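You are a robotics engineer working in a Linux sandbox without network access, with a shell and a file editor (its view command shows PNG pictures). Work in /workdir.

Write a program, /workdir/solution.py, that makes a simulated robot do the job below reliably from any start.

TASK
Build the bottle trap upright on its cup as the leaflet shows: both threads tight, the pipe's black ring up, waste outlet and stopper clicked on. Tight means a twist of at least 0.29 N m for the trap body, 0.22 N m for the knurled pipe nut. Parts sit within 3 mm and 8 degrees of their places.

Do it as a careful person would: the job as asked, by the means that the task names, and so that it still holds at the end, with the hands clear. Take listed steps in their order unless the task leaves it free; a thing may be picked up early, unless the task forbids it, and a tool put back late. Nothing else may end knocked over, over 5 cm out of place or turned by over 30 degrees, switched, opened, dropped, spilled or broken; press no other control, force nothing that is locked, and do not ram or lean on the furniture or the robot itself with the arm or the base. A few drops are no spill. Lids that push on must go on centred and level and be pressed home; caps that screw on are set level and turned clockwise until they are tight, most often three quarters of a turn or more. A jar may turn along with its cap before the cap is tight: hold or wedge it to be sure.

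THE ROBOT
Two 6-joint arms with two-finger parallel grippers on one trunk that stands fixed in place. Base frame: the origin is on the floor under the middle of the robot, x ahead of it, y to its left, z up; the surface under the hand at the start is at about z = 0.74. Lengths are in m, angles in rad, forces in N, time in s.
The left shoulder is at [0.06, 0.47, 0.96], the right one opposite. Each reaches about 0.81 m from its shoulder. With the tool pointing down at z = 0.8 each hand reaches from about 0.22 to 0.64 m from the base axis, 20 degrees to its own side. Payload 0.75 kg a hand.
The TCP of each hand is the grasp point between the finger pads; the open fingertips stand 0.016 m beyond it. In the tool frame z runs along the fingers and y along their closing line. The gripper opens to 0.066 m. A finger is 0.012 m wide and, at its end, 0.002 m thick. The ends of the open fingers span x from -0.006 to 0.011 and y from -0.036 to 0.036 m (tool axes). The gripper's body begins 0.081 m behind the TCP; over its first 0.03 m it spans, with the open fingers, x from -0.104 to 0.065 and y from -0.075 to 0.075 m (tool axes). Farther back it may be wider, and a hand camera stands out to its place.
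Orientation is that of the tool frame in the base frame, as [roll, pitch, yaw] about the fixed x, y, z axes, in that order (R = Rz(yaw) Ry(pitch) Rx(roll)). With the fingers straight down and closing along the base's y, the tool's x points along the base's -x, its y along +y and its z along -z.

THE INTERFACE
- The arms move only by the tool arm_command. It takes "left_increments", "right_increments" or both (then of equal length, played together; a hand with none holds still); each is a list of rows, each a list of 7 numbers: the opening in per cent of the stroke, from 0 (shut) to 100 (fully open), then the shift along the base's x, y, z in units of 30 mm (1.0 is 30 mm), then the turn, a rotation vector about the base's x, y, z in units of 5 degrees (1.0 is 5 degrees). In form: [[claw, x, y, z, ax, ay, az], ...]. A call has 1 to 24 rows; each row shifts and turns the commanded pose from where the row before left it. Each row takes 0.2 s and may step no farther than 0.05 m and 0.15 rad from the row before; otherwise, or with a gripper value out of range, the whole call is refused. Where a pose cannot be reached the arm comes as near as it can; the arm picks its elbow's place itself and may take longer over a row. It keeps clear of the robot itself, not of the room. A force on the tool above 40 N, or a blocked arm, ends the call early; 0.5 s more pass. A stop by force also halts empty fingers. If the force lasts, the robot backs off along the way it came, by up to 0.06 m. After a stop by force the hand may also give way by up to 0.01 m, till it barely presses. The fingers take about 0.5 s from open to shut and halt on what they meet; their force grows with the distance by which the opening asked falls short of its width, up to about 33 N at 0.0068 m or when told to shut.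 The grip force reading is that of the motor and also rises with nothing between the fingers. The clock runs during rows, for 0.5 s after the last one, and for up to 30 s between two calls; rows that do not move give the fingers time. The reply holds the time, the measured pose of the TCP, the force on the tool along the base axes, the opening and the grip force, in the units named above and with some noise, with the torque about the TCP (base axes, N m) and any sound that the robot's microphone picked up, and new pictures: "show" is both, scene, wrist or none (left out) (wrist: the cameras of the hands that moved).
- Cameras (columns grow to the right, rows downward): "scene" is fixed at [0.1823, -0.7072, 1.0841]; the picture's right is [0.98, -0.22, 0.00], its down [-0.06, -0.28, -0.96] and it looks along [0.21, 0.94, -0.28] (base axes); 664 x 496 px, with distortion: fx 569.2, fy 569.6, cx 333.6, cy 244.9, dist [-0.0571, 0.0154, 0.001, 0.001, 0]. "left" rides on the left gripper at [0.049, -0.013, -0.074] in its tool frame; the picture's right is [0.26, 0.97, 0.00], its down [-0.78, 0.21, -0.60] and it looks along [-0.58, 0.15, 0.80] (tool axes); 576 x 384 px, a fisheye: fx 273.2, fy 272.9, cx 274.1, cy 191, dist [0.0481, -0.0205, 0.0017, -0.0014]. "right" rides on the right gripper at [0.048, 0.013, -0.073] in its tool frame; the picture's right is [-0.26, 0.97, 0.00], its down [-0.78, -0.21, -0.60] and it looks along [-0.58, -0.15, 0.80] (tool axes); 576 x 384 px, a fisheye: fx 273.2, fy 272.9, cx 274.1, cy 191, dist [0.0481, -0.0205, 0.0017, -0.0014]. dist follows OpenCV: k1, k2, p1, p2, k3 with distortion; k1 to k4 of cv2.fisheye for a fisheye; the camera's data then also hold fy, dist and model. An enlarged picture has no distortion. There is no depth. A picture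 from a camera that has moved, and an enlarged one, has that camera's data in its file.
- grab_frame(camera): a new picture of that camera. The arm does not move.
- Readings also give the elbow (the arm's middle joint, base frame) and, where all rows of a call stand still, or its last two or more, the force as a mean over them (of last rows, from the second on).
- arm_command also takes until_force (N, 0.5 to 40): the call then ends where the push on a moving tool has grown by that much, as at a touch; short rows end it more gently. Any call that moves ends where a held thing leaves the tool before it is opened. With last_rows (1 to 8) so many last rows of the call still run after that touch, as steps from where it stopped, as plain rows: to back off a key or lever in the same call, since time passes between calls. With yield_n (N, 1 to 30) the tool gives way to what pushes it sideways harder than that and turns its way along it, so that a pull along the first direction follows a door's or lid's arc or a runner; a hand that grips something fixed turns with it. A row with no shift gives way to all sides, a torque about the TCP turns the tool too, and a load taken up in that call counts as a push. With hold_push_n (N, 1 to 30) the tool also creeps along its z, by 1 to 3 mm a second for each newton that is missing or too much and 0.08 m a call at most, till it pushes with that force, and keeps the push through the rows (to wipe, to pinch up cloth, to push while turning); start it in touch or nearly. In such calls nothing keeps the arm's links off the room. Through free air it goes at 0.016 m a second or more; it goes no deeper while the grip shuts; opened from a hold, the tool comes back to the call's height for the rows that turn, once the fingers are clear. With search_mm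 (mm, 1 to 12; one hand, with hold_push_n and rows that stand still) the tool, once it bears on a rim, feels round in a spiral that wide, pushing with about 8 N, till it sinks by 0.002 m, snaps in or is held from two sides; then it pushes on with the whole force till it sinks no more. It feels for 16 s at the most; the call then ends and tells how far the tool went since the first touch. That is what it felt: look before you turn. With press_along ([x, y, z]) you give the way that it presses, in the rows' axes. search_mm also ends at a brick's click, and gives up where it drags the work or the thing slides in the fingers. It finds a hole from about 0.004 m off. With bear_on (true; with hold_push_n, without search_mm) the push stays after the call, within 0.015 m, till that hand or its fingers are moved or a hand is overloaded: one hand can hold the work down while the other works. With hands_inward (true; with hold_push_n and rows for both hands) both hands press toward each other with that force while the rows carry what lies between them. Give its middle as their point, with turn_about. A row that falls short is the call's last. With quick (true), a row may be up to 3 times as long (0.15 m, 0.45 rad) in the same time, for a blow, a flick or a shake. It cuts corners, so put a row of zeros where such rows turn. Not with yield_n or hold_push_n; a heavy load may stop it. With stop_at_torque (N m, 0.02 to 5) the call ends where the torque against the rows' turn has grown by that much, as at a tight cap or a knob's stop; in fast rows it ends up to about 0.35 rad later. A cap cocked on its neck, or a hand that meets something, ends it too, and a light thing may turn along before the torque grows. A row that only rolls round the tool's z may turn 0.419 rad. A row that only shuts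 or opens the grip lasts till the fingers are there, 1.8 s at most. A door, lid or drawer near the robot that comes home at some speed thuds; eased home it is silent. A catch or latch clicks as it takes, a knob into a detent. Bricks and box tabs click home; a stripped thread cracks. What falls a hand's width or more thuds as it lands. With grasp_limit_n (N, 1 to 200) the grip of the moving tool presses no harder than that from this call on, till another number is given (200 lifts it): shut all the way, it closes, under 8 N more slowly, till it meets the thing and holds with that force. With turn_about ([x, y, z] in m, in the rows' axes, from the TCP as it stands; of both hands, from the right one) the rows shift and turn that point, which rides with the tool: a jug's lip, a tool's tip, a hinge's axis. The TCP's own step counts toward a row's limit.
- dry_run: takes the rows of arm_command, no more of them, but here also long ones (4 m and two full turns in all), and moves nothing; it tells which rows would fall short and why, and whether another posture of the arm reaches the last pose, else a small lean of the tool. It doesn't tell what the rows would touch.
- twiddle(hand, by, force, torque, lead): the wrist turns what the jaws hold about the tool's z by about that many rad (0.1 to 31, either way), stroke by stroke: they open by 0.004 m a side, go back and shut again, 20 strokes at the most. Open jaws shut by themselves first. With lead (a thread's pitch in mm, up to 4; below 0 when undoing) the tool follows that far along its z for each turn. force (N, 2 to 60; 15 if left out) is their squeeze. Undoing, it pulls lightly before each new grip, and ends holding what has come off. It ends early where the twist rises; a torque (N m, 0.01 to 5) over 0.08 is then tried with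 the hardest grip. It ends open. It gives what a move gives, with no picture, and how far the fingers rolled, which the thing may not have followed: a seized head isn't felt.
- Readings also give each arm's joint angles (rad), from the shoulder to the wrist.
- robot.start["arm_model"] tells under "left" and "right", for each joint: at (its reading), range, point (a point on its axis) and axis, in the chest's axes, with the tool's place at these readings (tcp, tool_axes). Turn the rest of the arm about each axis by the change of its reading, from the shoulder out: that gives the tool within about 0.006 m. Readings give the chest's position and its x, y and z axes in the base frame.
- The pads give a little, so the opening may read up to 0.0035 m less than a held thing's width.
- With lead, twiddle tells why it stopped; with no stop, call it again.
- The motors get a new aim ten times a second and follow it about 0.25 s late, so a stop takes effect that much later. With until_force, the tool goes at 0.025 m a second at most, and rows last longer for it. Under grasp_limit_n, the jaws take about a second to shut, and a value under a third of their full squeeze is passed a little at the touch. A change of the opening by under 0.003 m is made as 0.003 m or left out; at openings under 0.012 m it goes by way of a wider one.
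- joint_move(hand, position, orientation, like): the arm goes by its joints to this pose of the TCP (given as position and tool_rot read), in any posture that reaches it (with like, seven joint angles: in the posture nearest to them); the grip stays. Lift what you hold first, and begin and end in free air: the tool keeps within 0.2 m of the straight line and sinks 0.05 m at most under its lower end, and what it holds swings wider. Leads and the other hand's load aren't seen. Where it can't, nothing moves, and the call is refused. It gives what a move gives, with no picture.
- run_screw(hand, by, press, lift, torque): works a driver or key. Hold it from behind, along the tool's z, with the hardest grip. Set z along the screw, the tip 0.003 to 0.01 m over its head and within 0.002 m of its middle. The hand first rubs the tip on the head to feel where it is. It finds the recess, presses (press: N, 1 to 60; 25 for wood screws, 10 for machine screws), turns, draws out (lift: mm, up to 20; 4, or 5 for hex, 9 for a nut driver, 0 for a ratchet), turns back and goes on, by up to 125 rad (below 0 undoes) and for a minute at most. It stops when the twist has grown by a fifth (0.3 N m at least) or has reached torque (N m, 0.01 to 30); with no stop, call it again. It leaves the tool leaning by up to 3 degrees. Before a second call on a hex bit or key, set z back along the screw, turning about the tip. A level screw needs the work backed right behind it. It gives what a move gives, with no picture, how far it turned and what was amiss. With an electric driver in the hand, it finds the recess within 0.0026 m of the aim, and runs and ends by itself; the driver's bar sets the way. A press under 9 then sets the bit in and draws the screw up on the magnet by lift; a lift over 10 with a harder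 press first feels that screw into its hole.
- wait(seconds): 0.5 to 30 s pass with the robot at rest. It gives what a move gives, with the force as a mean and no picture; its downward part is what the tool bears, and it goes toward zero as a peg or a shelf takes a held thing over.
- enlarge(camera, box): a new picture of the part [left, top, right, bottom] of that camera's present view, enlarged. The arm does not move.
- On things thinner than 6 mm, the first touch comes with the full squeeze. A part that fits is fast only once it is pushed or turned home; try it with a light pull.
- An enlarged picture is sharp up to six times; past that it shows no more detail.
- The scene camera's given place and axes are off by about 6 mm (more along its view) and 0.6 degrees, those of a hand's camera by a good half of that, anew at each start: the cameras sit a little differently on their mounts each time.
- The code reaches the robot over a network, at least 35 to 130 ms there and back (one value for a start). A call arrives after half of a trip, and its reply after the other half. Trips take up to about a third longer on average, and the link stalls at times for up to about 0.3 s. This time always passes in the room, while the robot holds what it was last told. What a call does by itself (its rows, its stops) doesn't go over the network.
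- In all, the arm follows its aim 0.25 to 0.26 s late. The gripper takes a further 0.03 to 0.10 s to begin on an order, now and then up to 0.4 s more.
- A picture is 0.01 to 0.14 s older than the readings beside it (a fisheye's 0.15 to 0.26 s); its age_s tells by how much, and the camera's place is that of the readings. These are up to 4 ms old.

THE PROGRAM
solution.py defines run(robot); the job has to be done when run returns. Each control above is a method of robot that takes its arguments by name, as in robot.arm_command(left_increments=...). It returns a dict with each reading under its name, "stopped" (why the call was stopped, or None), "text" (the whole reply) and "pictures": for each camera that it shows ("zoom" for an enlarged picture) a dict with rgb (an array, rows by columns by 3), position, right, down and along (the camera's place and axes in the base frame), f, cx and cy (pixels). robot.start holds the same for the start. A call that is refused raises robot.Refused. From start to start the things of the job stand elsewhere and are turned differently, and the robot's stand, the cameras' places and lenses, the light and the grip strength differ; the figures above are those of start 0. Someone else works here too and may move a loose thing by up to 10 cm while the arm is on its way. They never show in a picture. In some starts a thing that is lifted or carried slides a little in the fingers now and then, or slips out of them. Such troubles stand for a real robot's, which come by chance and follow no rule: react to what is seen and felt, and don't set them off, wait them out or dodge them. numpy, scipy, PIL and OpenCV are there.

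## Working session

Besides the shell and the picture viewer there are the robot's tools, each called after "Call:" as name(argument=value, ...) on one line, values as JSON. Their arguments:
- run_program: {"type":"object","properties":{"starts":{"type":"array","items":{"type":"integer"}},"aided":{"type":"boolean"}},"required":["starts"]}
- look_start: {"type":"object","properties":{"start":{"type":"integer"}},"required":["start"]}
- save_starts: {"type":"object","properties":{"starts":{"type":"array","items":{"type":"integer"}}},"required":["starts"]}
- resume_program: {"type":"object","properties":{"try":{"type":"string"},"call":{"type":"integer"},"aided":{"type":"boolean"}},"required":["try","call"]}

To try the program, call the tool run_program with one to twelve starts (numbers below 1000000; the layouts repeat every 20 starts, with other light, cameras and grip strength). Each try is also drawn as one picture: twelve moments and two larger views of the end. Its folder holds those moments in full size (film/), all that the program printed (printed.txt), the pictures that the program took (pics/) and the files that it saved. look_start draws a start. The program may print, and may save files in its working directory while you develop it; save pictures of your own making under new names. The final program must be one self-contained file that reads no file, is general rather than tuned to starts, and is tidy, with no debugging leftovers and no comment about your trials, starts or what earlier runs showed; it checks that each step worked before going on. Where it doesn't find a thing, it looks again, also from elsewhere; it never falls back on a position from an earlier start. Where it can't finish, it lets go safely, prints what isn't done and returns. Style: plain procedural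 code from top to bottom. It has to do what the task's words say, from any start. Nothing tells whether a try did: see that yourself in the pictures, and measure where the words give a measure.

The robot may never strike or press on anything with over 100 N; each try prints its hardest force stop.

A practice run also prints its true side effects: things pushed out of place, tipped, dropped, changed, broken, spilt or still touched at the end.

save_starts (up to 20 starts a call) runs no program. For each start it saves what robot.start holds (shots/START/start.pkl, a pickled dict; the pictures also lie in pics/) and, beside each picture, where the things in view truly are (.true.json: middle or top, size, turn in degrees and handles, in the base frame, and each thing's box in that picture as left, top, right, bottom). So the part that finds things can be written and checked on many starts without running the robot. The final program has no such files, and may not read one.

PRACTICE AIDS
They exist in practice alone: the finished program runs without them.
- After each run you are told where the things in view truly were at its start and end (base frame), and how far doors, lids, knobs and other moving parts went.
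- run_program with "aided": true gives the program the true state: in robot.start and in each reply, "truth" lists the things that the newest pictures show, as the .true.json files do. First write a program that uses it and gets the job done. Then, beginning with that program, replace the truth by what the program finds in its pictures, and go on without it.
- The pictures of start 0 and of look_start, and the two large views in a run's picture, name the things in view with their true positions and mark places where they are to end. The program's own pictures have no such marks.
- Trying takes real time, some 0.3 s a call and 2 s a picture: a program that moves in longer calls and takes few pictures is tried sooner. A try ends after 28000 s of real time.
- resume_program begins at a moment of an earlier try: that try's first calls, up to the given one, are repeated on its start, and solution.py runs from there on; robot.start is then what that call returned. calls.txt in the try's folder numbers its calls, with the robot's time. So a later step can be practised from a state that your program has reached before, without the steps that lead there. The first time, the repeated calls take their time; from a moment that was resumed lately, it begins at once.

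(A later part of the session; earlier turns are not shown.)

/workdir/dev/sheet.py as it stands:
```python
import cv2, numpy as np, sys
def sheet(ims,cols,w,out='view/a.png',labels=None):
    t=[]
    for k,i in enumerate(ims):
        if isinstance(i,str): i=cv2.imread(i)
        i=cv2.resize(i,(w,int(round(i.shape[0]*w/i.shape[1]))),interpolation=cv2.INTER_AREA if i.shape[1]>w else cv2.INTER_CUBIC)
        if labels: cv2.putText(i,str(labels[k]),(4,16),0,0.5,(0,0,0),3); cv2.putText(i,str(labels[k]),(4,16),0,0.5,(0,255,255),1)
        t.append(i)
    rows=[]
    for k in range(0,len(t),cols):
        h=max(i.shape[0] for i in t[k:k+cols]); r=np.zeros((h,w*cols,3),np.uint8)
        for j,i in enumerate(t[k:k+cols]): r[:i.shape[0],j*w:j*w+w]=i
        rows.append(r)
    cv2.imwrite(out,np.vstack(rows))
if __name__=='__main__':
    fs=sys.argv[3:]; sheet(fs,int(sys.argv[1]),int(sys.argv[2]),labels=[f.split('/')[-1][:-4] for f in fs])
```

View /workdir/view/a.png

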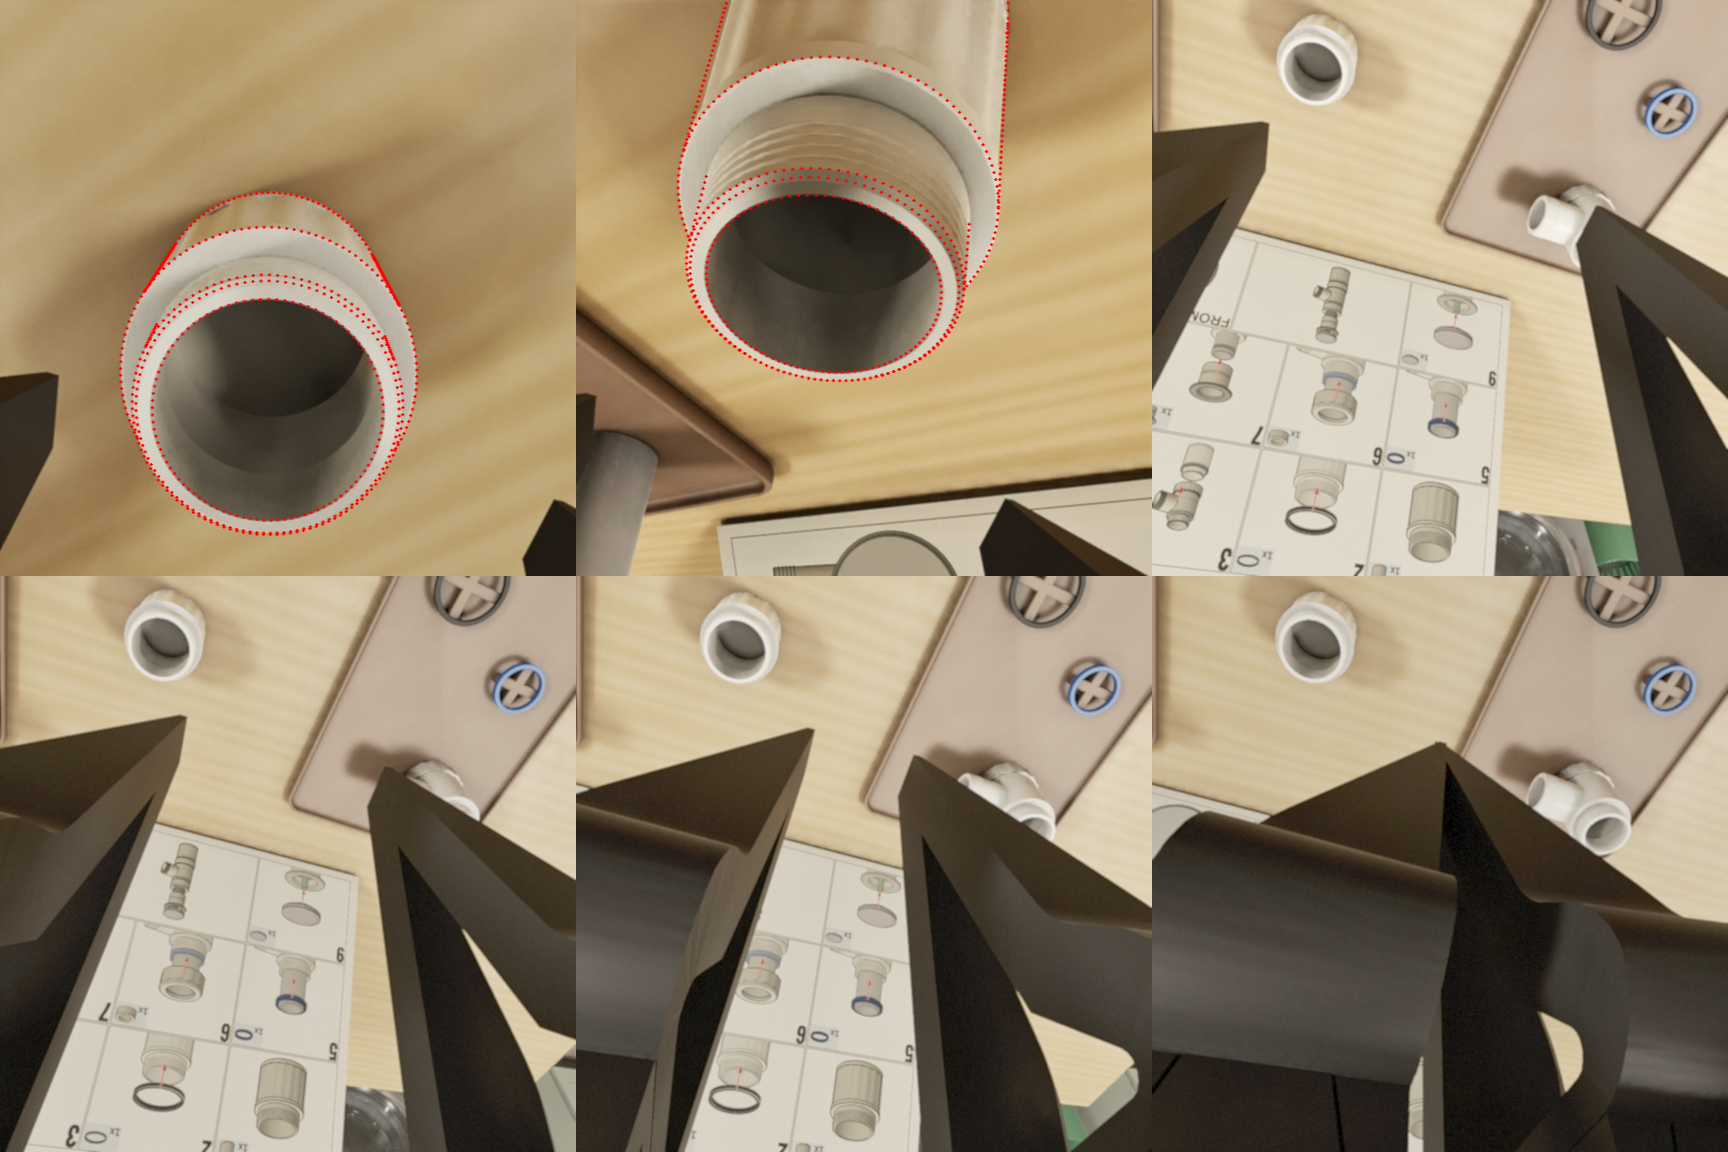

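```bash
cd /workdir
cat > dev/a4.py <<'E'
import sys; sys.path.insert(0,'dev')
from fit0 import *
L=pickle.load(open('runs/005_start3/log.pkl','rb'))
f=[l['r']['pictures']['zoom'] for l in L if l['name']=='enlarge' and l['tag']=='fingers']
g=[l['r']['pictures']['left'] for l in L if l['name']=='grab_frame' and l['tag']=='fingers']
print(f[0]['f'],f[0]['cx'],f[0]['cy'])
br=lambda i:(255*(i[...,::-1]/255.)**0.5).astype(np.uint8)
ims=[]
for p in g[:3]:
    im=cv2.resize(br(p['rgb'])[100:],None,fx=2,fy=2,interpolation=cv2.INTER_CUBIC)
    ims.append(im)
cv2.imwrite('view/a.png',np.vstack(ims))
c=[]
for p,pts in zip(f[:2],[[(100,145),(440,230)],[(170,165),(385,215)]]):
    for u,v in pts: c.append(cv2.resize(br(p['rgb'])[v-50:v+50,u-50:u+50],None,fx=4,fy=4,interpolation=cv2.INTER_CUBIC))
cv2.imwrite('view/b.png',np.hstack(c))
E
python3 dev/a4.py
```

```text
516.3 272.5 264.7
```

View /workdir/view/a.png

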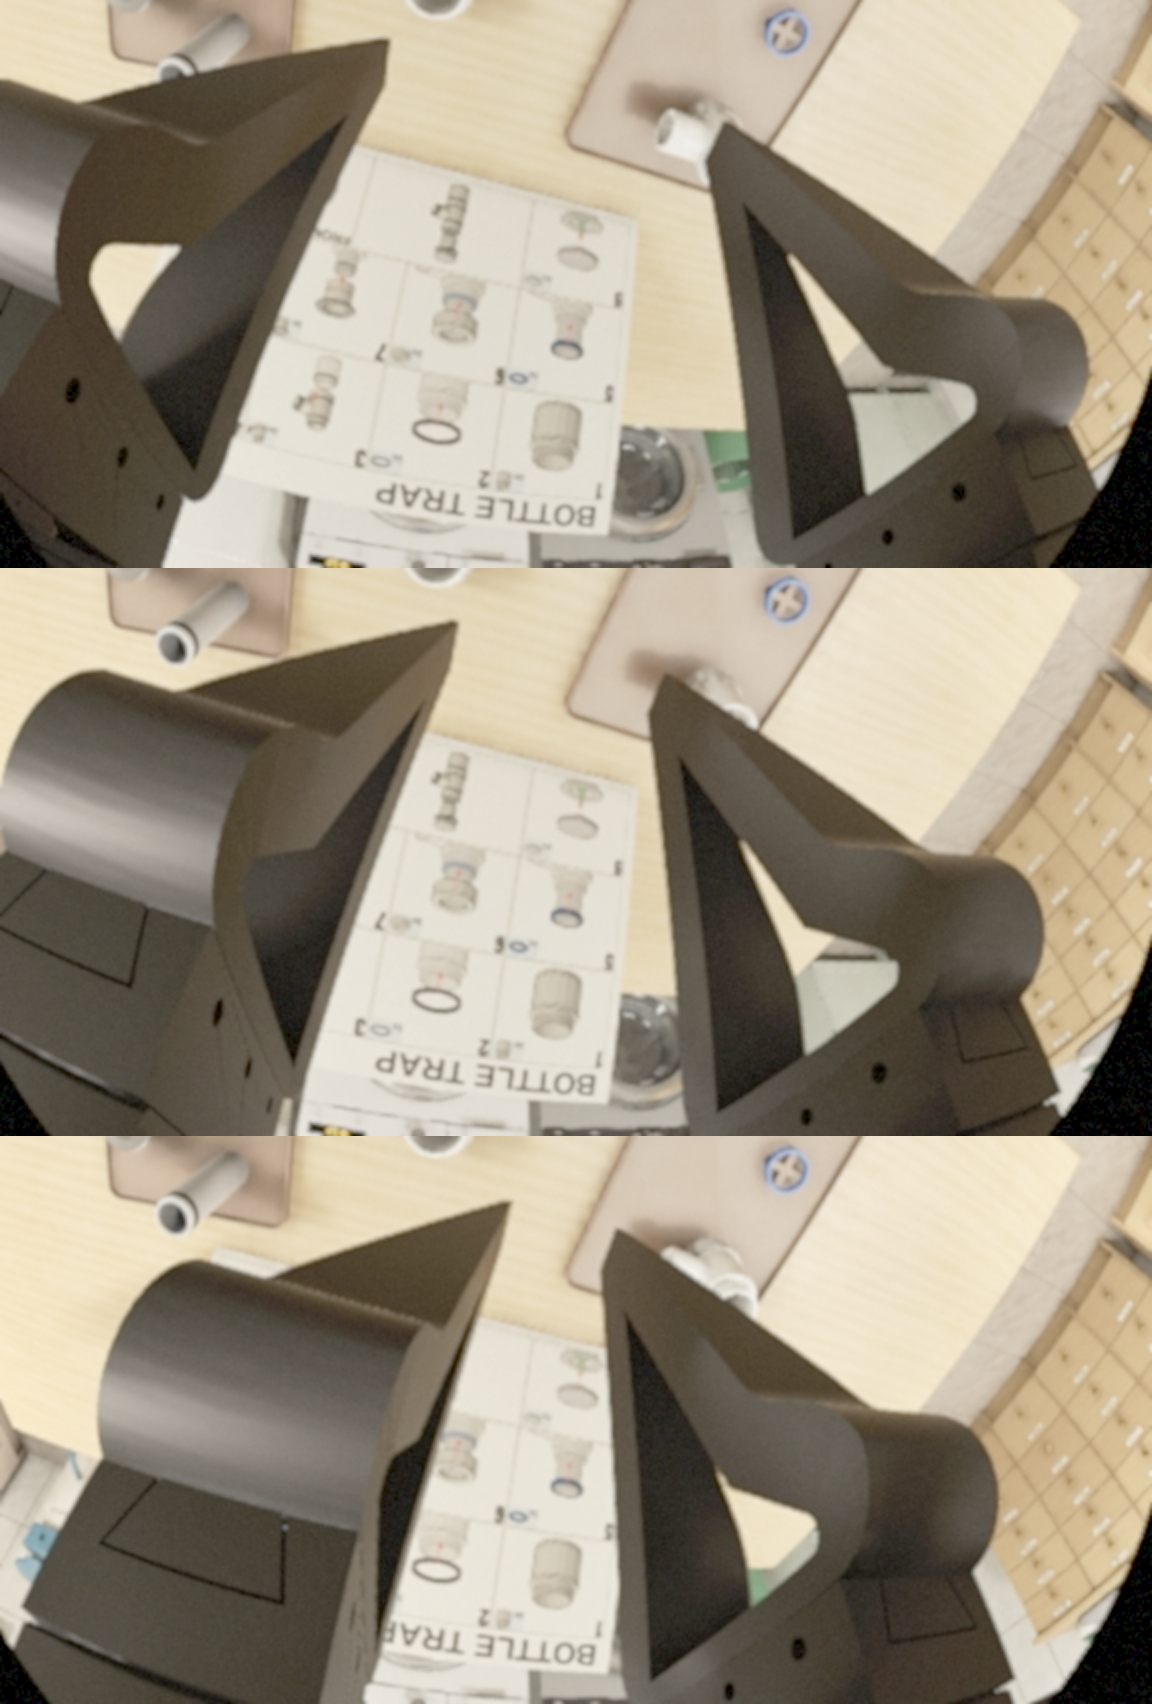

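View /workdir/view/b.png

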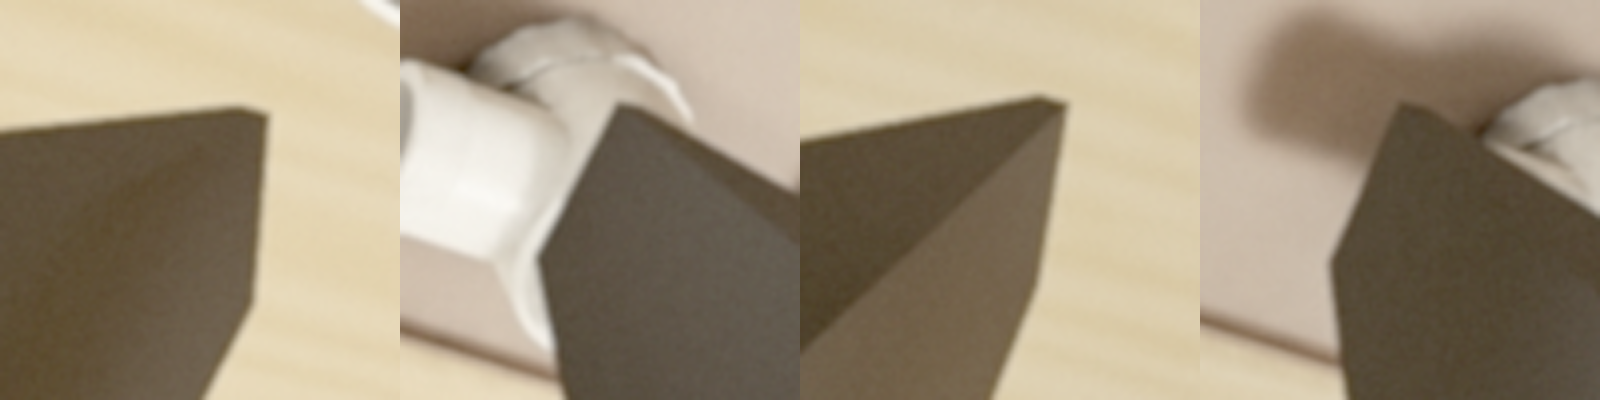

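```bash
cd /workdir; ls; ls dev runs; wc -l dev/*.py
```

```text
__pycache__
dev
pics
runs
shots
solution.py
start0
view
dev:
a1.py
a2.py
a3.py
a4.py
dbg.py
e1.py
e2.py
e3.py
explib.py
fit0.py
fits004.pkl
fits005.pkl
kin.py
mk.sh
mot.py
shapes.py
sheet.py
vis.py

runs:
002_start0
003_start0
004_start0
005_start3
   14 dev/a1.py
   19 dev/a2.py
   27 dev/a3.py
   16 dev/a4.py
   24 dev/dbg.py
   19 dev/e1.py
   19 dev/e2.py
   22 dev/e3.py
   78 dev/explib.py
   51 dev/fit0.py
   25 dev/kin.py
  144 dev/mot.py
   17 dev/shapes.py
   16 dev/sheet.py
  133 dev/vis.py
  624 total
```

```bash
cd /workdir; cat dev/vis.py dev/shapes.py dev/fit0.py
```

```text
import math
import cv2
import numpy as np
from scipy.spatial.transform import Rotation

UP = np.array([0.0, 0.0, 1.0])

def unit(v):
    return np.asarray(v, float) / np.linalg.norm(v)

def turn(vector):
    return Rotation.from_rotvec(vector).as_matrix()

def turn_between(a, b):
    return Rotation.from_matrix(b @ a.T).as_rotvec()

def across(axis, hint):
    first = hint - axis * (hint @ axis)
    first = unit(first if np.linalg.norm(first) > 1e-9 else np.cross(axis, [0.6, 0.8, 0.0]))
    return first, np.cross(axis, first)

def project(view, points):
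    local = (np.asarray(points) - view["at"]) @ view["axes"]
    x, y, z = local[..., 0], local[..., 1], local[..., 2]
    if view.get("model") == "fisheye":
        radius = np.hypot(x, y) + 1e-12
        angle = np.arctan2(radius, z)
        k, a2 = view["dist"], angle * angle
        scale = angle * (1 + a2 * (k[0] + a2 * (k[1] + a2 * (k[2] + a2 * k[3])))) / radius
    else:
        scale = 1 / np.maximum(z, 1e-4)
    return np.stack([view["cx"] + view["f"] * scale * x, view["cy"] + view.get("fy", view["f"]) * scale * y], -1)

def hidden_by(profile, base, axis, eye, points):
    """Which points a turned solid hides from the eye."""
    start, ray = points - base, eye - points
    z0, dz = start @ axis, ray @ axis
    a = (ray * ray).sum(1) - dz * dz
    b = (start * ray).sum(1) - z0 * dz
    c = (start * start).sum(1) - z0 * z0
    r1, z1 = profile[:, :1], profile[:, 1:]
    r2, z2 = np.roll(r1, -1, 0), np.roll(z1, -1, 0)
    rise = np.where(np.abs(z2 - z1) < 2e-6, 2e-6, z2 - z1)
    slope = (r2 - r1) / rise
    r0, dr = r1 + slope * (z0 - z1), slope * dz
    qa, qb, qc = a - dr * dr, b - r0 * dr, c - r0 * r0
    disc = qb * qb - qa * qc
    root = np.sqrt(np.maximum(disc, 0))
    hit = np.zeros(len(points), bool)
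    for sign in (-1, 1):
        t = (-qb + sign * root) / np.where(np.abs(qa) < 1e-14, 1e-14, qa)
        share = (z0 + t * dz - z1) / rise
        hit |= ((disc > 0) & (t > 0) & (t < 1) & (share >= 0) & (share <= 1)).any(0)
    return hit

def outline(shape, base, axis, eye, spacing):
    """Visible edge points of a turned part: points, tangents, and which profile corners they belong to."""
    profile = shape["profile"]
    e1, e2 = across(axis, eye - base)
    far, high = (eye - base) @ e1, (eye - base) @ axis
    step = np.roll(profile, -1, 0) - profile
    normal = np.stack([step[:, 1], -step[:, 0]], 1) / np.linalg.norm(step, axis=1)[:, None]
    rows = []
    for i in shape["rims"]:
        r, z = profile[i]
        out = unit(normal[i] + normal[i - 1])
        count = max(16, int(2 * math.pi * r / spacing))
        phi = (np.arange(count) + 0.5) * 2 * math.pi / count
        rows.append(np.stack(np.broadcast_arrays(phi, r, z, *out, 1.0, 0.0, 0.0, i, 0.0), 1))
    for i in shape["sides"]:
        (r, z), (nr, nz) = profile[i], normal[i]
        cosine = (r - nz * (high - z) / nr) / max(far, 1e-6)
        if abs(cosine) < 0.97:
            length = np.linalg.norm(step[i])
            count = max(1, int(length / spacing))
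            share = np.tile((np.arange(count) + 0.5) / count, 2)
            phi = np.repeat([1, -1], count) * math.acos(cosine)
            rows.append(np.stack(np.broadcast_arrays(phi, r + share * step[i, 0], z + share * step[i, 1], nr, nz, 0.0, *step[i] / length, i, share), 1))
    phi, r, z, nr, nz, tphi, tr, tz, corner, share = np.vstack(rows).T[:, :, None]
    radial = np.cos(phi) * e1 + np.sin(phi) * e2
    points = base + r * radial + z * axis
    tangents = tphi * np.cross(axis, radial) + tr * radial + tz * axis
    seen = ~hidden_by(profile, base, axis, eye, points + 1e-4 * (nr * radial + nz * axis))
    return points[seen], tangents[seen], np.hstack([corner, share, radial])[seen]

def edge_normals(view, points, tangents):
    pixels = project(view, points)
    along = project(view, points + 1e-4 * tangents) - pixels
    along /= np.linalg.norm(along, axis=-1)[..., None] + 1e-12
    return pixels, np.stack([-along[..., 1], along[..., 0]], -1)

def find_edges(view, pixels, normals, reach):
    """Offsets and strengths of the strongest edges on the normal through each pixel."""
    offsets = np.arange(-reach - 2, reach + 3, dtype=float)
    line = 0
    for side in (-2, 0, 2):
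        at = (pixels + side * normals[:, ::-1] * [1, -1])[:, None] + offsets[:, None] * normals[:, None]
        line = line + cv2.remap(view["smooth"], at.astype(np.float32), None, cv2.INTER_LINEAR, borderMode=cv2.BORDER_REPLICATE) / 3
    slope = np.linalg.norm(line[:, 2:] - line[:, :-2], axis=2) / 2
    before, here, after = slope[:, :-2], slope[:, 1:-1], slope[:, 2:]
    peak = np.where((here > before) & (here >= after), here, 0)
    shift = offsets[2:-2] + np.clip(0.5 * (before - after) / np.minimum(before - 2 * here + after, -1e-9), -0.5, 0.5)
    best = np.argsort(-peak, 1)[:, :5]
    peak = np.take_along_axis(peak, best, 1)
    return np.take_along_axis(shift, best, 1), peak ** 2 / (peak ** 2 + view["faint"] ** 2)

def make_view(picture, at=None, axes=None):
    view = dict(picture)
    view["at"] = np.array(picture["position"]) if at is None else at
    if axes is None:
        u, _, vt = np.linalg.svd(np.array([picture["right"], picture["down"], picture["along"]]).T)
        axes = u @ vt
    view["axes"] = axes
    view["smooth"] = cv2.GaussianBlur(np.sqrt(picture["rgb"].astype(np.float32) + 8) * 16, (0, 0), 0.9)
    view["faint"] = 1.5
    return view

def inside(view, pixels, margin=4):
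    height, width = view["rgb"].shape[:2]
    return (pixels[..., 0] > margin) & (pixels[..., 0] < width - margin) & (pixels[..., 1] > margin) & (pixels[..., 1] < height - margin)

def edge_field(view, blur):
    """Smoothed edge direction of each pixel as a double-angle vector."""
    gx = cv2.Sobel(view["smooth"], cv2.CV_32F, 1, 0) / 8
    gy = cv2.Sobel(view["smooth"], cv2.CV_32F, 0, 1) / 8
    xx, yy, xy = (gx * gx).sum(2), (gy * gy).sum(2), (gx * gy).sum(2)
    field = np.dstack([xx - yy, 2 * xy]) / (xx + yy + (2.5 * view["faint"]) ** 2)[..., None]
    return cv2.GaussianBlur(field, (0, 0), blur)

def edge_score(view, field, pixels, normals):
    value = cv2.remap(field, pixels.astype(np.float32), None, cv2.INTER_LINEAR)
    nx, ny = normals[..., 0], normals[..., 1]
    return (value[..., 0] * (nx * nx - ny * ny) + value[..., 1] * 2 * nx * ny).mean(-1)
import numpy as np
# (r, z, flags) counter-clockwise in the r-z plane; R: rim is an edge, S: the segment to the next corner gives a silhouette
RAW={
'cup':[(0,0,''),(26.0,0,'RS'),(26.3,45,'R'),(22,45,'S'),(22,59.3,'R'),(21.3,60,'R'),(18.7,60,'R'),(18.7,3,''),(0,3,'')],
'seal':[(22.5,0,'R'),(26.3,0,'RS'),(26.3,4.4,'R'),(25.7,5,'R'),(22.5,5,'R')],
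'washer':[(16,0,'R'),(19.3,0,'RS'),(19.3,5,'R'),(18.3,6,'R'),(16,6,'R')],
'body':[(22.5,0,''),(26.7,0,'RS'),(26.7,17,'R'),(24.5,17,'S'),(24.5,59.5,'R'),(23,61,'R'),(19,61,'S'),(19,75.3,'R'),(18.3,76,'R'),(16,76,'R'),(16,17,''),(22.5,17,'')],
'pipe':[(12.5,0,''),(15.3,0,'RS'),(15.3,88,'RS'),(15.3,94,'RS'),(15.3,98.7,'R'),(14.2,100,'R'),(12.5,100,'R')],
'nut':[(19.5,0,'R'),(24,0,'RS'),(24.3,18.5,'R'),(22.8,20,'R'),(16,20,'R'),(16,17,'R'),(19.5,17,'')],
'outlet':[(16,0,''),(20,0,'RS'),(20,36.5,''),(28,36.5,'RS'),(28,38.7,'R'),(26.7,40,'R'),(17.7,40,'R'),(16.2,38.5,'R'),(16.2,18,''),(12.5,18,'R'),(12.5,15,'R'),(16,15,'')],
'sieve':[(0,0,''),(15.4,0,'RS'),(15.4,9.5,'R'),(14.8,10,'R'),(12,10,'R'),(12,2,''),(4,2,'S'),(4,33,'R'),(3,34,'R'),(0,34,'')],
'stopper':[(0,0,''),(22,0,'R'),(22,6,''),(27,6,'RS'),(27,11,'R'),(20,15,''),(10,18,''),(0,19,'')],
}
TRUE={'cup':'trap cup','seal':'cup seal','washer':'pipe washer','body':'trap body','pipe':'inlet pipe','nut':'knurled pipe nut','outlet':'waste outlet','sieve':'hair sieve','stopper':'mushroom stopper'}
def mk(raw):
    return dict(profile=np.array([p[:2] for p in raw])/1000.,rims=[i for i,p in enumerate(raw) if 'R' in p[2]],sides=[i for i,p in enumerate(raw) if 'S' in p[2]])
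SHAPES={k:mk(v) for k,v in RAW.items()}
import sys; sys.path.insert(0,'/workdir/dev')
from vis import *
from shapes import *
from sheet import sheet
import pickle
np.set_printoptions(precision=2, suppress=True, linewidth=200)
def coarse(view,shape,base,axis,span=0.02,depths=(-0.012,-0.006,0,0.006,0.012),top=4):
    mid=base+axis*shape['profile'][:,1].max()/2
    ray=unit(mid-view['at']); e1,e2=across(ray,view['axes'][:,0]); px=np.linalg.norm(mid-view['at'])/view['f']
    pts,tan,_=outline(shape,base,axis,view['at'],0.004)
    st=0.001; field=edge_field(view,max(1,0.6*st/px))
    g=np.arange(-span,span+1e-9,st); res=[]
    for d in depths:
        sh=(g[:,None,None]*e1+g[None,:,None]*e2+d*ray).reshape(-1,3)
        pix,nor=edge_normals(view,pts[None]+sh[:,None],tan[None])
        s=edge_score(view,field,pix,nor); k=s.argmax(); res.append((s[k],base+sh[k]))
    return sorted(res,key=lambda x:-x[0])[:top]
def refine(view,shape,base,axis,sched=(8,5,3,2,1.3,1,1),lean=0.05):
    a0=axis.copy(); h=shape['profile'][:,1].max()/2
    for sig in sched:
        pts,tan,_=outline(shape,base,axis,view['at'],0.001)
        pix,nor=edge_normals(view,pts,tan); ok=inside(view,pix); pts,pix,nor=pts[ok],pix[ok],nor[ok]
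        d,w=find_edges(view,pix,nor,int(3*sig+2))
        G=np.stack([((project(view,pts+1e-5*e)-pix)*nor).sum(1)/1e-5 for e in np.eye(3)],1)
        mid=base+h*axis; e=np.array(across(axis,np.array([1.,0.3,0])))
        J=np.hstack([G,np.cross(pts-mid,G)@e.T]); x=np.zeros(5)
        P=np.diag([1,1,1,1/lean**2,1/lean**2])*10; x0=np.r_[0,0,0,e@np.cross(axis,a0)]
        for it in range(6):
            p=w*np.exp(-0.5*((d-(J@x)[:,None])/sig)**2); p/=p.sum(1)[:,None]+0.15
            W=p.sum(1)/sig**2; x=np.linalg.solve(J.T@(W[:,None]*J)+P,J.T@((p*d).sum(1)/sig**2)+P@x0)
        axis=turn(x[3:]@e)@axis; base=mid+x[:3]-h*axis
    q=(w*np.exp(-0.5*((d-(J@x)[:,None])/1.2)**2)).max(1).mean()
    return base,axis,q
def overlay(view,items,sc=1):
    im=cv2.resize(view['rgb'][...,::-1].copy(),None,fx=sc,fy=sc,interpolation=cv2.INTER_CUBIC)
    for shape,base,axis in items:
        pts,_,_=outline(shape,base,axis,view['at'],0.0012)
        for u,v in (project(view,pts)+0.5)*sc-0.5: cv2.circle(im,(int(u*16),int(v*16)),14,(0,0,255),-1,cv2.LINE_AA,4)
    return im
def fit(view,shape,base,axis,**kw):
    return max((refine(view,shape,b,axis) for s,b in coarse(view,shape,base,axis,**kw)),key=lambda r:r[2])
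if __name__=='__main__':
    L=pickle.load(open('runs/004_start0/log.pkl','rb')); T={t['name']:t for t in __import__('json').load(open('shots/0/pics/000_scene.true.json'))['things']}
    inv={v:k for k,v in TRUE.items()}; ims=[]; out=[]
    for l in L:
        if l['name']!='enlarge' or l['tag']=='trap cup': continue
        n=inv[l['tag']]; v=make_view(l['r']['pictures']['zoom']); t=T[l['tag']]
        b0=np.array([*t['centre'][:2],t['foot_top_z'][0]])
        b,a,q=fit(v,SHAPES[n],b0,UP); print(n,(b-b0)*1e3,np.degrees(a[:2]),round(q,2))
        ims.append(overlay(v,[(SHAPES[n],b,a)])); out.append((n,l['r']['pictures']['zoom'],b,a))
    sheet(ims,4,500); pickle.dump(out,open('dev/fits004.pkl','wb'))
```

```bash
cd /workdir; cat dev/mot.py dev/dbg.py dev/e3.py dev/sheet.py dev/mk.sh
```

```text
HANDS = ("left", "right")
state = {}
arms = {}

def call(name, **arguments):
    reply = getattr(state["robot"], name)(**arguments)
    if "left_position" in reply:
        state["reading"] = reply
    return reply

def read_pose(hand):
    reading = state["reading"]
    return np.array(reading[hand + "_position"]), Rotation.from_euler("xyz", reading[hand + "_tool_rot"]).as_matrix()

def read_joints(hand):
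    return np.delete(state["reading"][hand + "_joint angles"], 2)

def nearest_rotation(matrix):
    u, _, vt = np.linalg.svd(matrix)
    return u @ vt

def set_up_arm(hand):
    start = state["robot"].start
    model, chest = start["arm_model"][hand], np.array(start["chest position"])
    axes = np.delete(model["axis"], 2, 0)
    picture = start["pictures"][hand]
    tcp, tool = read_pose(hand)
    arms[hand] = {
        "home": np.delete(model["at"], 2), "range": np.delete(model["range"], 2, 0),
        "points": np.delete(model["point"], 2, 0) + chest, "axes": axes / np.linalg.norm(axes, axis=1)[:, None],
        "tcp": model["tcp"] + chest, "tool": nearest_rotation(np.transpose(model["tool_axes"])),
        "sag": np.array([2.0, 15.0, 8.0, 0.0, -2.0, 0.0]) / 1000, "friction": np.array([4.0, 17.0, 11.0, 8.0, 8.0, 5.0]) / 1000,
        "doubt": np.tile(np.diag([25e-6, 4e-6]), (6, 1, 1)), "opening": 0.066,
        "eye": tool.T @ (picture["position"] - tcp),
        "eye_axes": nearest_rotation(tool.T @ np.transpose([picture["right"], picture["down"], picture["along"]])),
    }

def forward(hand, q):
    """Tool position, tool axes and Jacobian at these joint angles."""
    arm = arms[hand]
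    rotation, shift, axes, points = np.eye(3), np.zeros(3), [], []
    for point, axis, step in zip(arm["points"], arm["axes"], Rotation.from_rotvec(arm["axes"] * (q - arm["home"])[:, None]).as_matrix()):
        axes.append(rotation @ axis)
        points.append(rotation @ point + shift)
        shift = shift + rotation @ (point - step @ point)
        rotation = rotation @ step
    tcp = rotation @ arm["tcp"] + shift
    return tcp, rotation @ arm["tool"], np.vstack([np.cross(axes, tcp - np.array(points)).T, np.transpose(axes)])

def inverse(hand, tcp, tool, q):
    q = np.array(q, float)
    for _ in range(40):
        at, axes, jacobian = forward(hand, q)
        error = np.r_[tcp - at, turn_between(axes, tool)]
        step = np.linalg.solve(jacobian.T @ jacobian + 1e-4 * np.eye(6), jacobian.T @ error)
        q += step * min(1, 0.4 / (np.abs(step).max() + 1e-12))
        if np.abs(step).max() < 2e-5:
            break
    return q

def anchor(hand, q):
    """Go to these joint angles by a joint move, which makes the commanded pose known."""
    tcp, tool, _ = forward(hand, q)
    call("joint_move", hand=hand, position=tcp.tolist(), orientation=Rotation.from_matrix(tool).as_euler("xyz").tolist(), like=np.insert(q, 2, 0).tolist())
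    arms[hand]["command"] = np.array(q)

def play(hand, commands, **options):
    """Send commanded joint angles as rows of tool increments."""
    arm = arms[hand]
    claw = float(np.clip(arm["opening"] / 0.066 * 100, 0, 100))
    rows, reached = [], []
    last = arm["command"]
    before = forward(hand, last)
    for command in commands:
        goal = forward(hand, command)
        count = int(max(np.linalg.norm(goal[0] - before[0]) / 0.04, np.linalg.norm(turn_between(before[1], goal[1])) / 0.13)) + 1
        for k in range(1, count + 1):
            reached.append(last + (command - last) * k / count)
            after = forward(hand, reached[-1])
            rows.append([claw, *((after[0] - before[0]) / 0.03).tolist(), *(np.degrees(turn_between(before[1], after[1])) / 5).tolist()])
            before = after
        last = command
    for first in range(0, len(rows), 24):
        reply = call("arm_command", **{hand + "_increments": rows[first:first + 24]}, **{"show": "none", **options})
        arm["command"] = reached[min(first + 24, len(rows)) - 1]
        if reply["stopped"]:
            break
    return reply

def follow(hand, path, least=0.001, learn=True, rest=1, **options):
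    """Lead the joints along a path, commanding each ahead by its friction and sag."""
    arm = arms[hand]
    begin = read_joints(hand)
    way, mark, commands = np.zeros(6), begin.copy(), []
    command = arm["command"]
    way = np.where(np.abs(path[0] - begin) > least, np.sign(path[0] - begin), 0)
    for k, q in enumerate(path):
        ahead = path[min(k + 1, len(path) - 1)]
        way = np.where(np.abs(ahead - mark) > least, np.sign(ahead - mark), way)
        mark = np.where(np.abs(ahead - mark) > least, q, mark)
        command = np.where(way != 0, q - arm["sag"] + way * arm["friction"], command)
        commands.append(command)
    reply = play(hand, commands + [command] * rest, **options)
    if learn and not reply["stopped"]:
        now = read_joints(hand)
        travel = np.abs(now - begin)[1:].max()
        for j in np.flatnonzero(way):
            arm["doubt"][j] += np.diag([2e-6 + (0.03 * travel) ** 2, 1e-6 + (0.01 * travel) ** 2])
            h = np.array([1, -way[j]])
            surprise = now[j] - command[j] - h @ [arm["sag"][j], arm["friction"][j]]
            gain = arm["doubt"][j] @ h / (h @ arm["doubt"][j] @ h + 1.5e-6)
            arm["sag"][j] += gain[0] * surprise
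            arm["friction"][j] = np.clip(arm["friction"][j] + gain[1] * surprise, 0.002, 0.04)
            arm["doubt"][j] -= np.outer(gain, h @ arm["doubt"][j])
    return reply

def pace(count):
    """Shares of a way that start and end gently."""
    share = np.arange(1, count + 1) / count
    return share * share * (3 - 2 * share)

def go_straight(hand, tcp, tool, speed=0.025, **options):
    q = read_joints(hand)
    at, axes, _ = forward(hand, q)
    rotation = turn_between(axes, tool)
    path = []
    for share in pace(int(1.5 * max(np.linalg.norm(tcp - at) / speed, np.linalg.norm(rotation) / 0.12)) + 2):
        q = inverse(hand, at + share * (tcp - at), turn(share * rotation) @ axes, q)
        path.append(q)
    return follow(hand, path, **options)

def settle(hand, tcp, tool, tolerance=0.0005, tries=5):
    for _ in range(tries):
        at, axes = read_pose(hand)
        q = read_joints(hand)
        error = np.r_[tcp - at, turn_between(axes, tool)]
        if np.linalg.norm(error[:3]) < tolerance and np.linalg.norm(error[3:]) < 16 * tolerance:
            return True
        jacobian = forward(hand, q)[2]
        weight = np.array([1, 1, 1, 0.06, 0.06, 0.06])
        a = jacobian * weight[:, None]
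        step = np.linalg.solve(a.T @ a + 0.03 ** 2 * np.eye(6), a.T @ (error * weight))
        follow(hand, [q + step], least=0.0006)
    return False
import pickle
np.set_printoptions(precision=2, suppress=True, linewidth=200)
LOG=[]; _call=call
def call(name, **kw):
    r=_call(name, **kw)
    LOG.append(dict(name=name,tag=state.get('tag'),kw=kw,r={k:v for k,v in r.items()},last={k:v for k,v in state['reading'].items() if k not in('pictures','truth')}))
    if r['stopped']: print('STOP',len(LOG),r['stopped'])
    return r
def save(): pickle.dump(LOG,open('log.pkl','wb'))
def init(robot):
    state.update(robot=robot,reading=robot.start)
    for h in HANDS: set_up_arm(h)
def toolR(az,tilt=0.,roll=0.):
    return turn([0,0,az])@turn([0,-tilt,0])@np.diag([-1.,1,-1])@turn([0,0,roll])
def azim(h,p): s=arms[h]['points'][1]; return math.atan2(p[1]-s[1],p[0]-s[0])
def rep(h,tag,p,R):
    a,A=read_pose(h); r=state['reading']
    print(f"{len(LOG):3d} t={r['t']:.1f} {tag:10s} e={(a-p)*1e3} w={np.degrees(turn_between(R,A))} sag={np.round(arms[h]['sag']*1e3)} fr={np.round(arms[h]['friction']*1e3)} F={r[h+'_force']}")
def zoom_at(h,P,rad,pad=15):
    p,R=read_pose(h); v=dict(state['robot'].start['pictures'][h]); v['at']=p+R@arms[h]['eye']; v['axes']=R@arms[h]['eye_axes']
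    u,w=project(v,np.array(P)); half=min(190,max(48,273*rad/np.linalg.norm(v['at']-P)+pad))
    u=np.clip(u,half,576-half); w=np.clip(w,half,384-half)
    return call('enlarge',camera=h,box=[int(u-half),int(w-half),int(u+half),int(w+half)])
def truth(r=None): return {t['name']:t for t in (r or state['robot'].start)['truth']}
def run(robot):
    init(robot); T=truth(); rng=np.random.default_rng(0)
    for h in HANDS: anchor(h,read_joints(h))
    pk=np.array([0.3,-0.35,1.0]); go_straight('right',pk,toolR(azim('right',pk)))
    h='left'
    for g in (0.066,0.04,0.02,0.0):
        arms[h]['opening']=g; state['tag']='fingers'
        play(h,[arms[h]['command']]*5); print(state['reading']['left_finger_gap'])
        call('enlarge',camera=h,box=[150,70,410,330]); call('grab_frame',camera=h)
    arms[h]['opening']=0.066
    c=np.array(T['trap cup']['centre']); p=c+[0,0,0.12]; R=toolR(azim(h,c),0.3)
    go_straight(h,p,R); r=call('grab_frame',camera=h); c=np.array(truth(r)['trap cup']['centre']); print(c)
    for tilt in (0.0,0.65):
        p0=c+[0,0,0.075]; R=toolR(azim(h,c),tilt)
        go_straight(h,p0,R); rep(h,'go',p0,R)
        for k in range(20):
            d=rng.normal(size=3)*[0.003,0.003,0.003] if k%2 else np.zeros(3)
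            if k in (10,11,14,15): d=np.array([0,0,0.025 if k%2 else -0.015])
            p=p0+d; go_straight(h,p,R,speed=0.008); rep(h,'go',p,R); n=len(LOG)
            ok=settle(h,p,R); rep(h,f'  settle{len(LOG)-n}',p,R)
            state['tag']=f'cup{tilt}'; zoom_at(h,c,0.04); state['tag']=None
    save()
import cv2, numpy as np, sys
def sheet(ims,cols,w,out='view/a.png',labels=None):
    t=[]
    for k,i in enumerate(ims):
        if isinstance(i,str): i=cv2.imread(i)
        i=cv2.resize(i,(w,int(round(i.shape[0]*w/i.shape[1]))),interpolation=cv2.INTER_AREA if i.shape[1]>w else cv2.INTER_CUBIC)
        if labels: cv2.putText(i,str(labels[k]),(4,16),0,0.5,(0,0,0),3); cv2.putText(i,str(labels[k]),(4,16),0,0.5,(0,255,255),1)
        t.append(i)
    rows=[]
    for k in range(0,len(t),cols):
        h=max(i.shape[0] for i in t[k:k+cols]); r=np.zeros((h,w*cols,3),np.uint8)
        for j,i in enumerate(t[k:k+cols]): r[:i.shape[0],j*w:j*w+w]=i
        rows.append(r)
    cv2.imwrite(out,np.vstack(rows))
if __name__=='__main__':
    fs=sys.argv[3:]; sheet(fs,int(sys.argv[1]),int(sys.argv[2]),labels=[f.split('/')[-1][:-4] for f in fs])
#!/bin/bash
cd /workdir; cat "$@" > solution.py; python3 -m py_compile solution.py
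```

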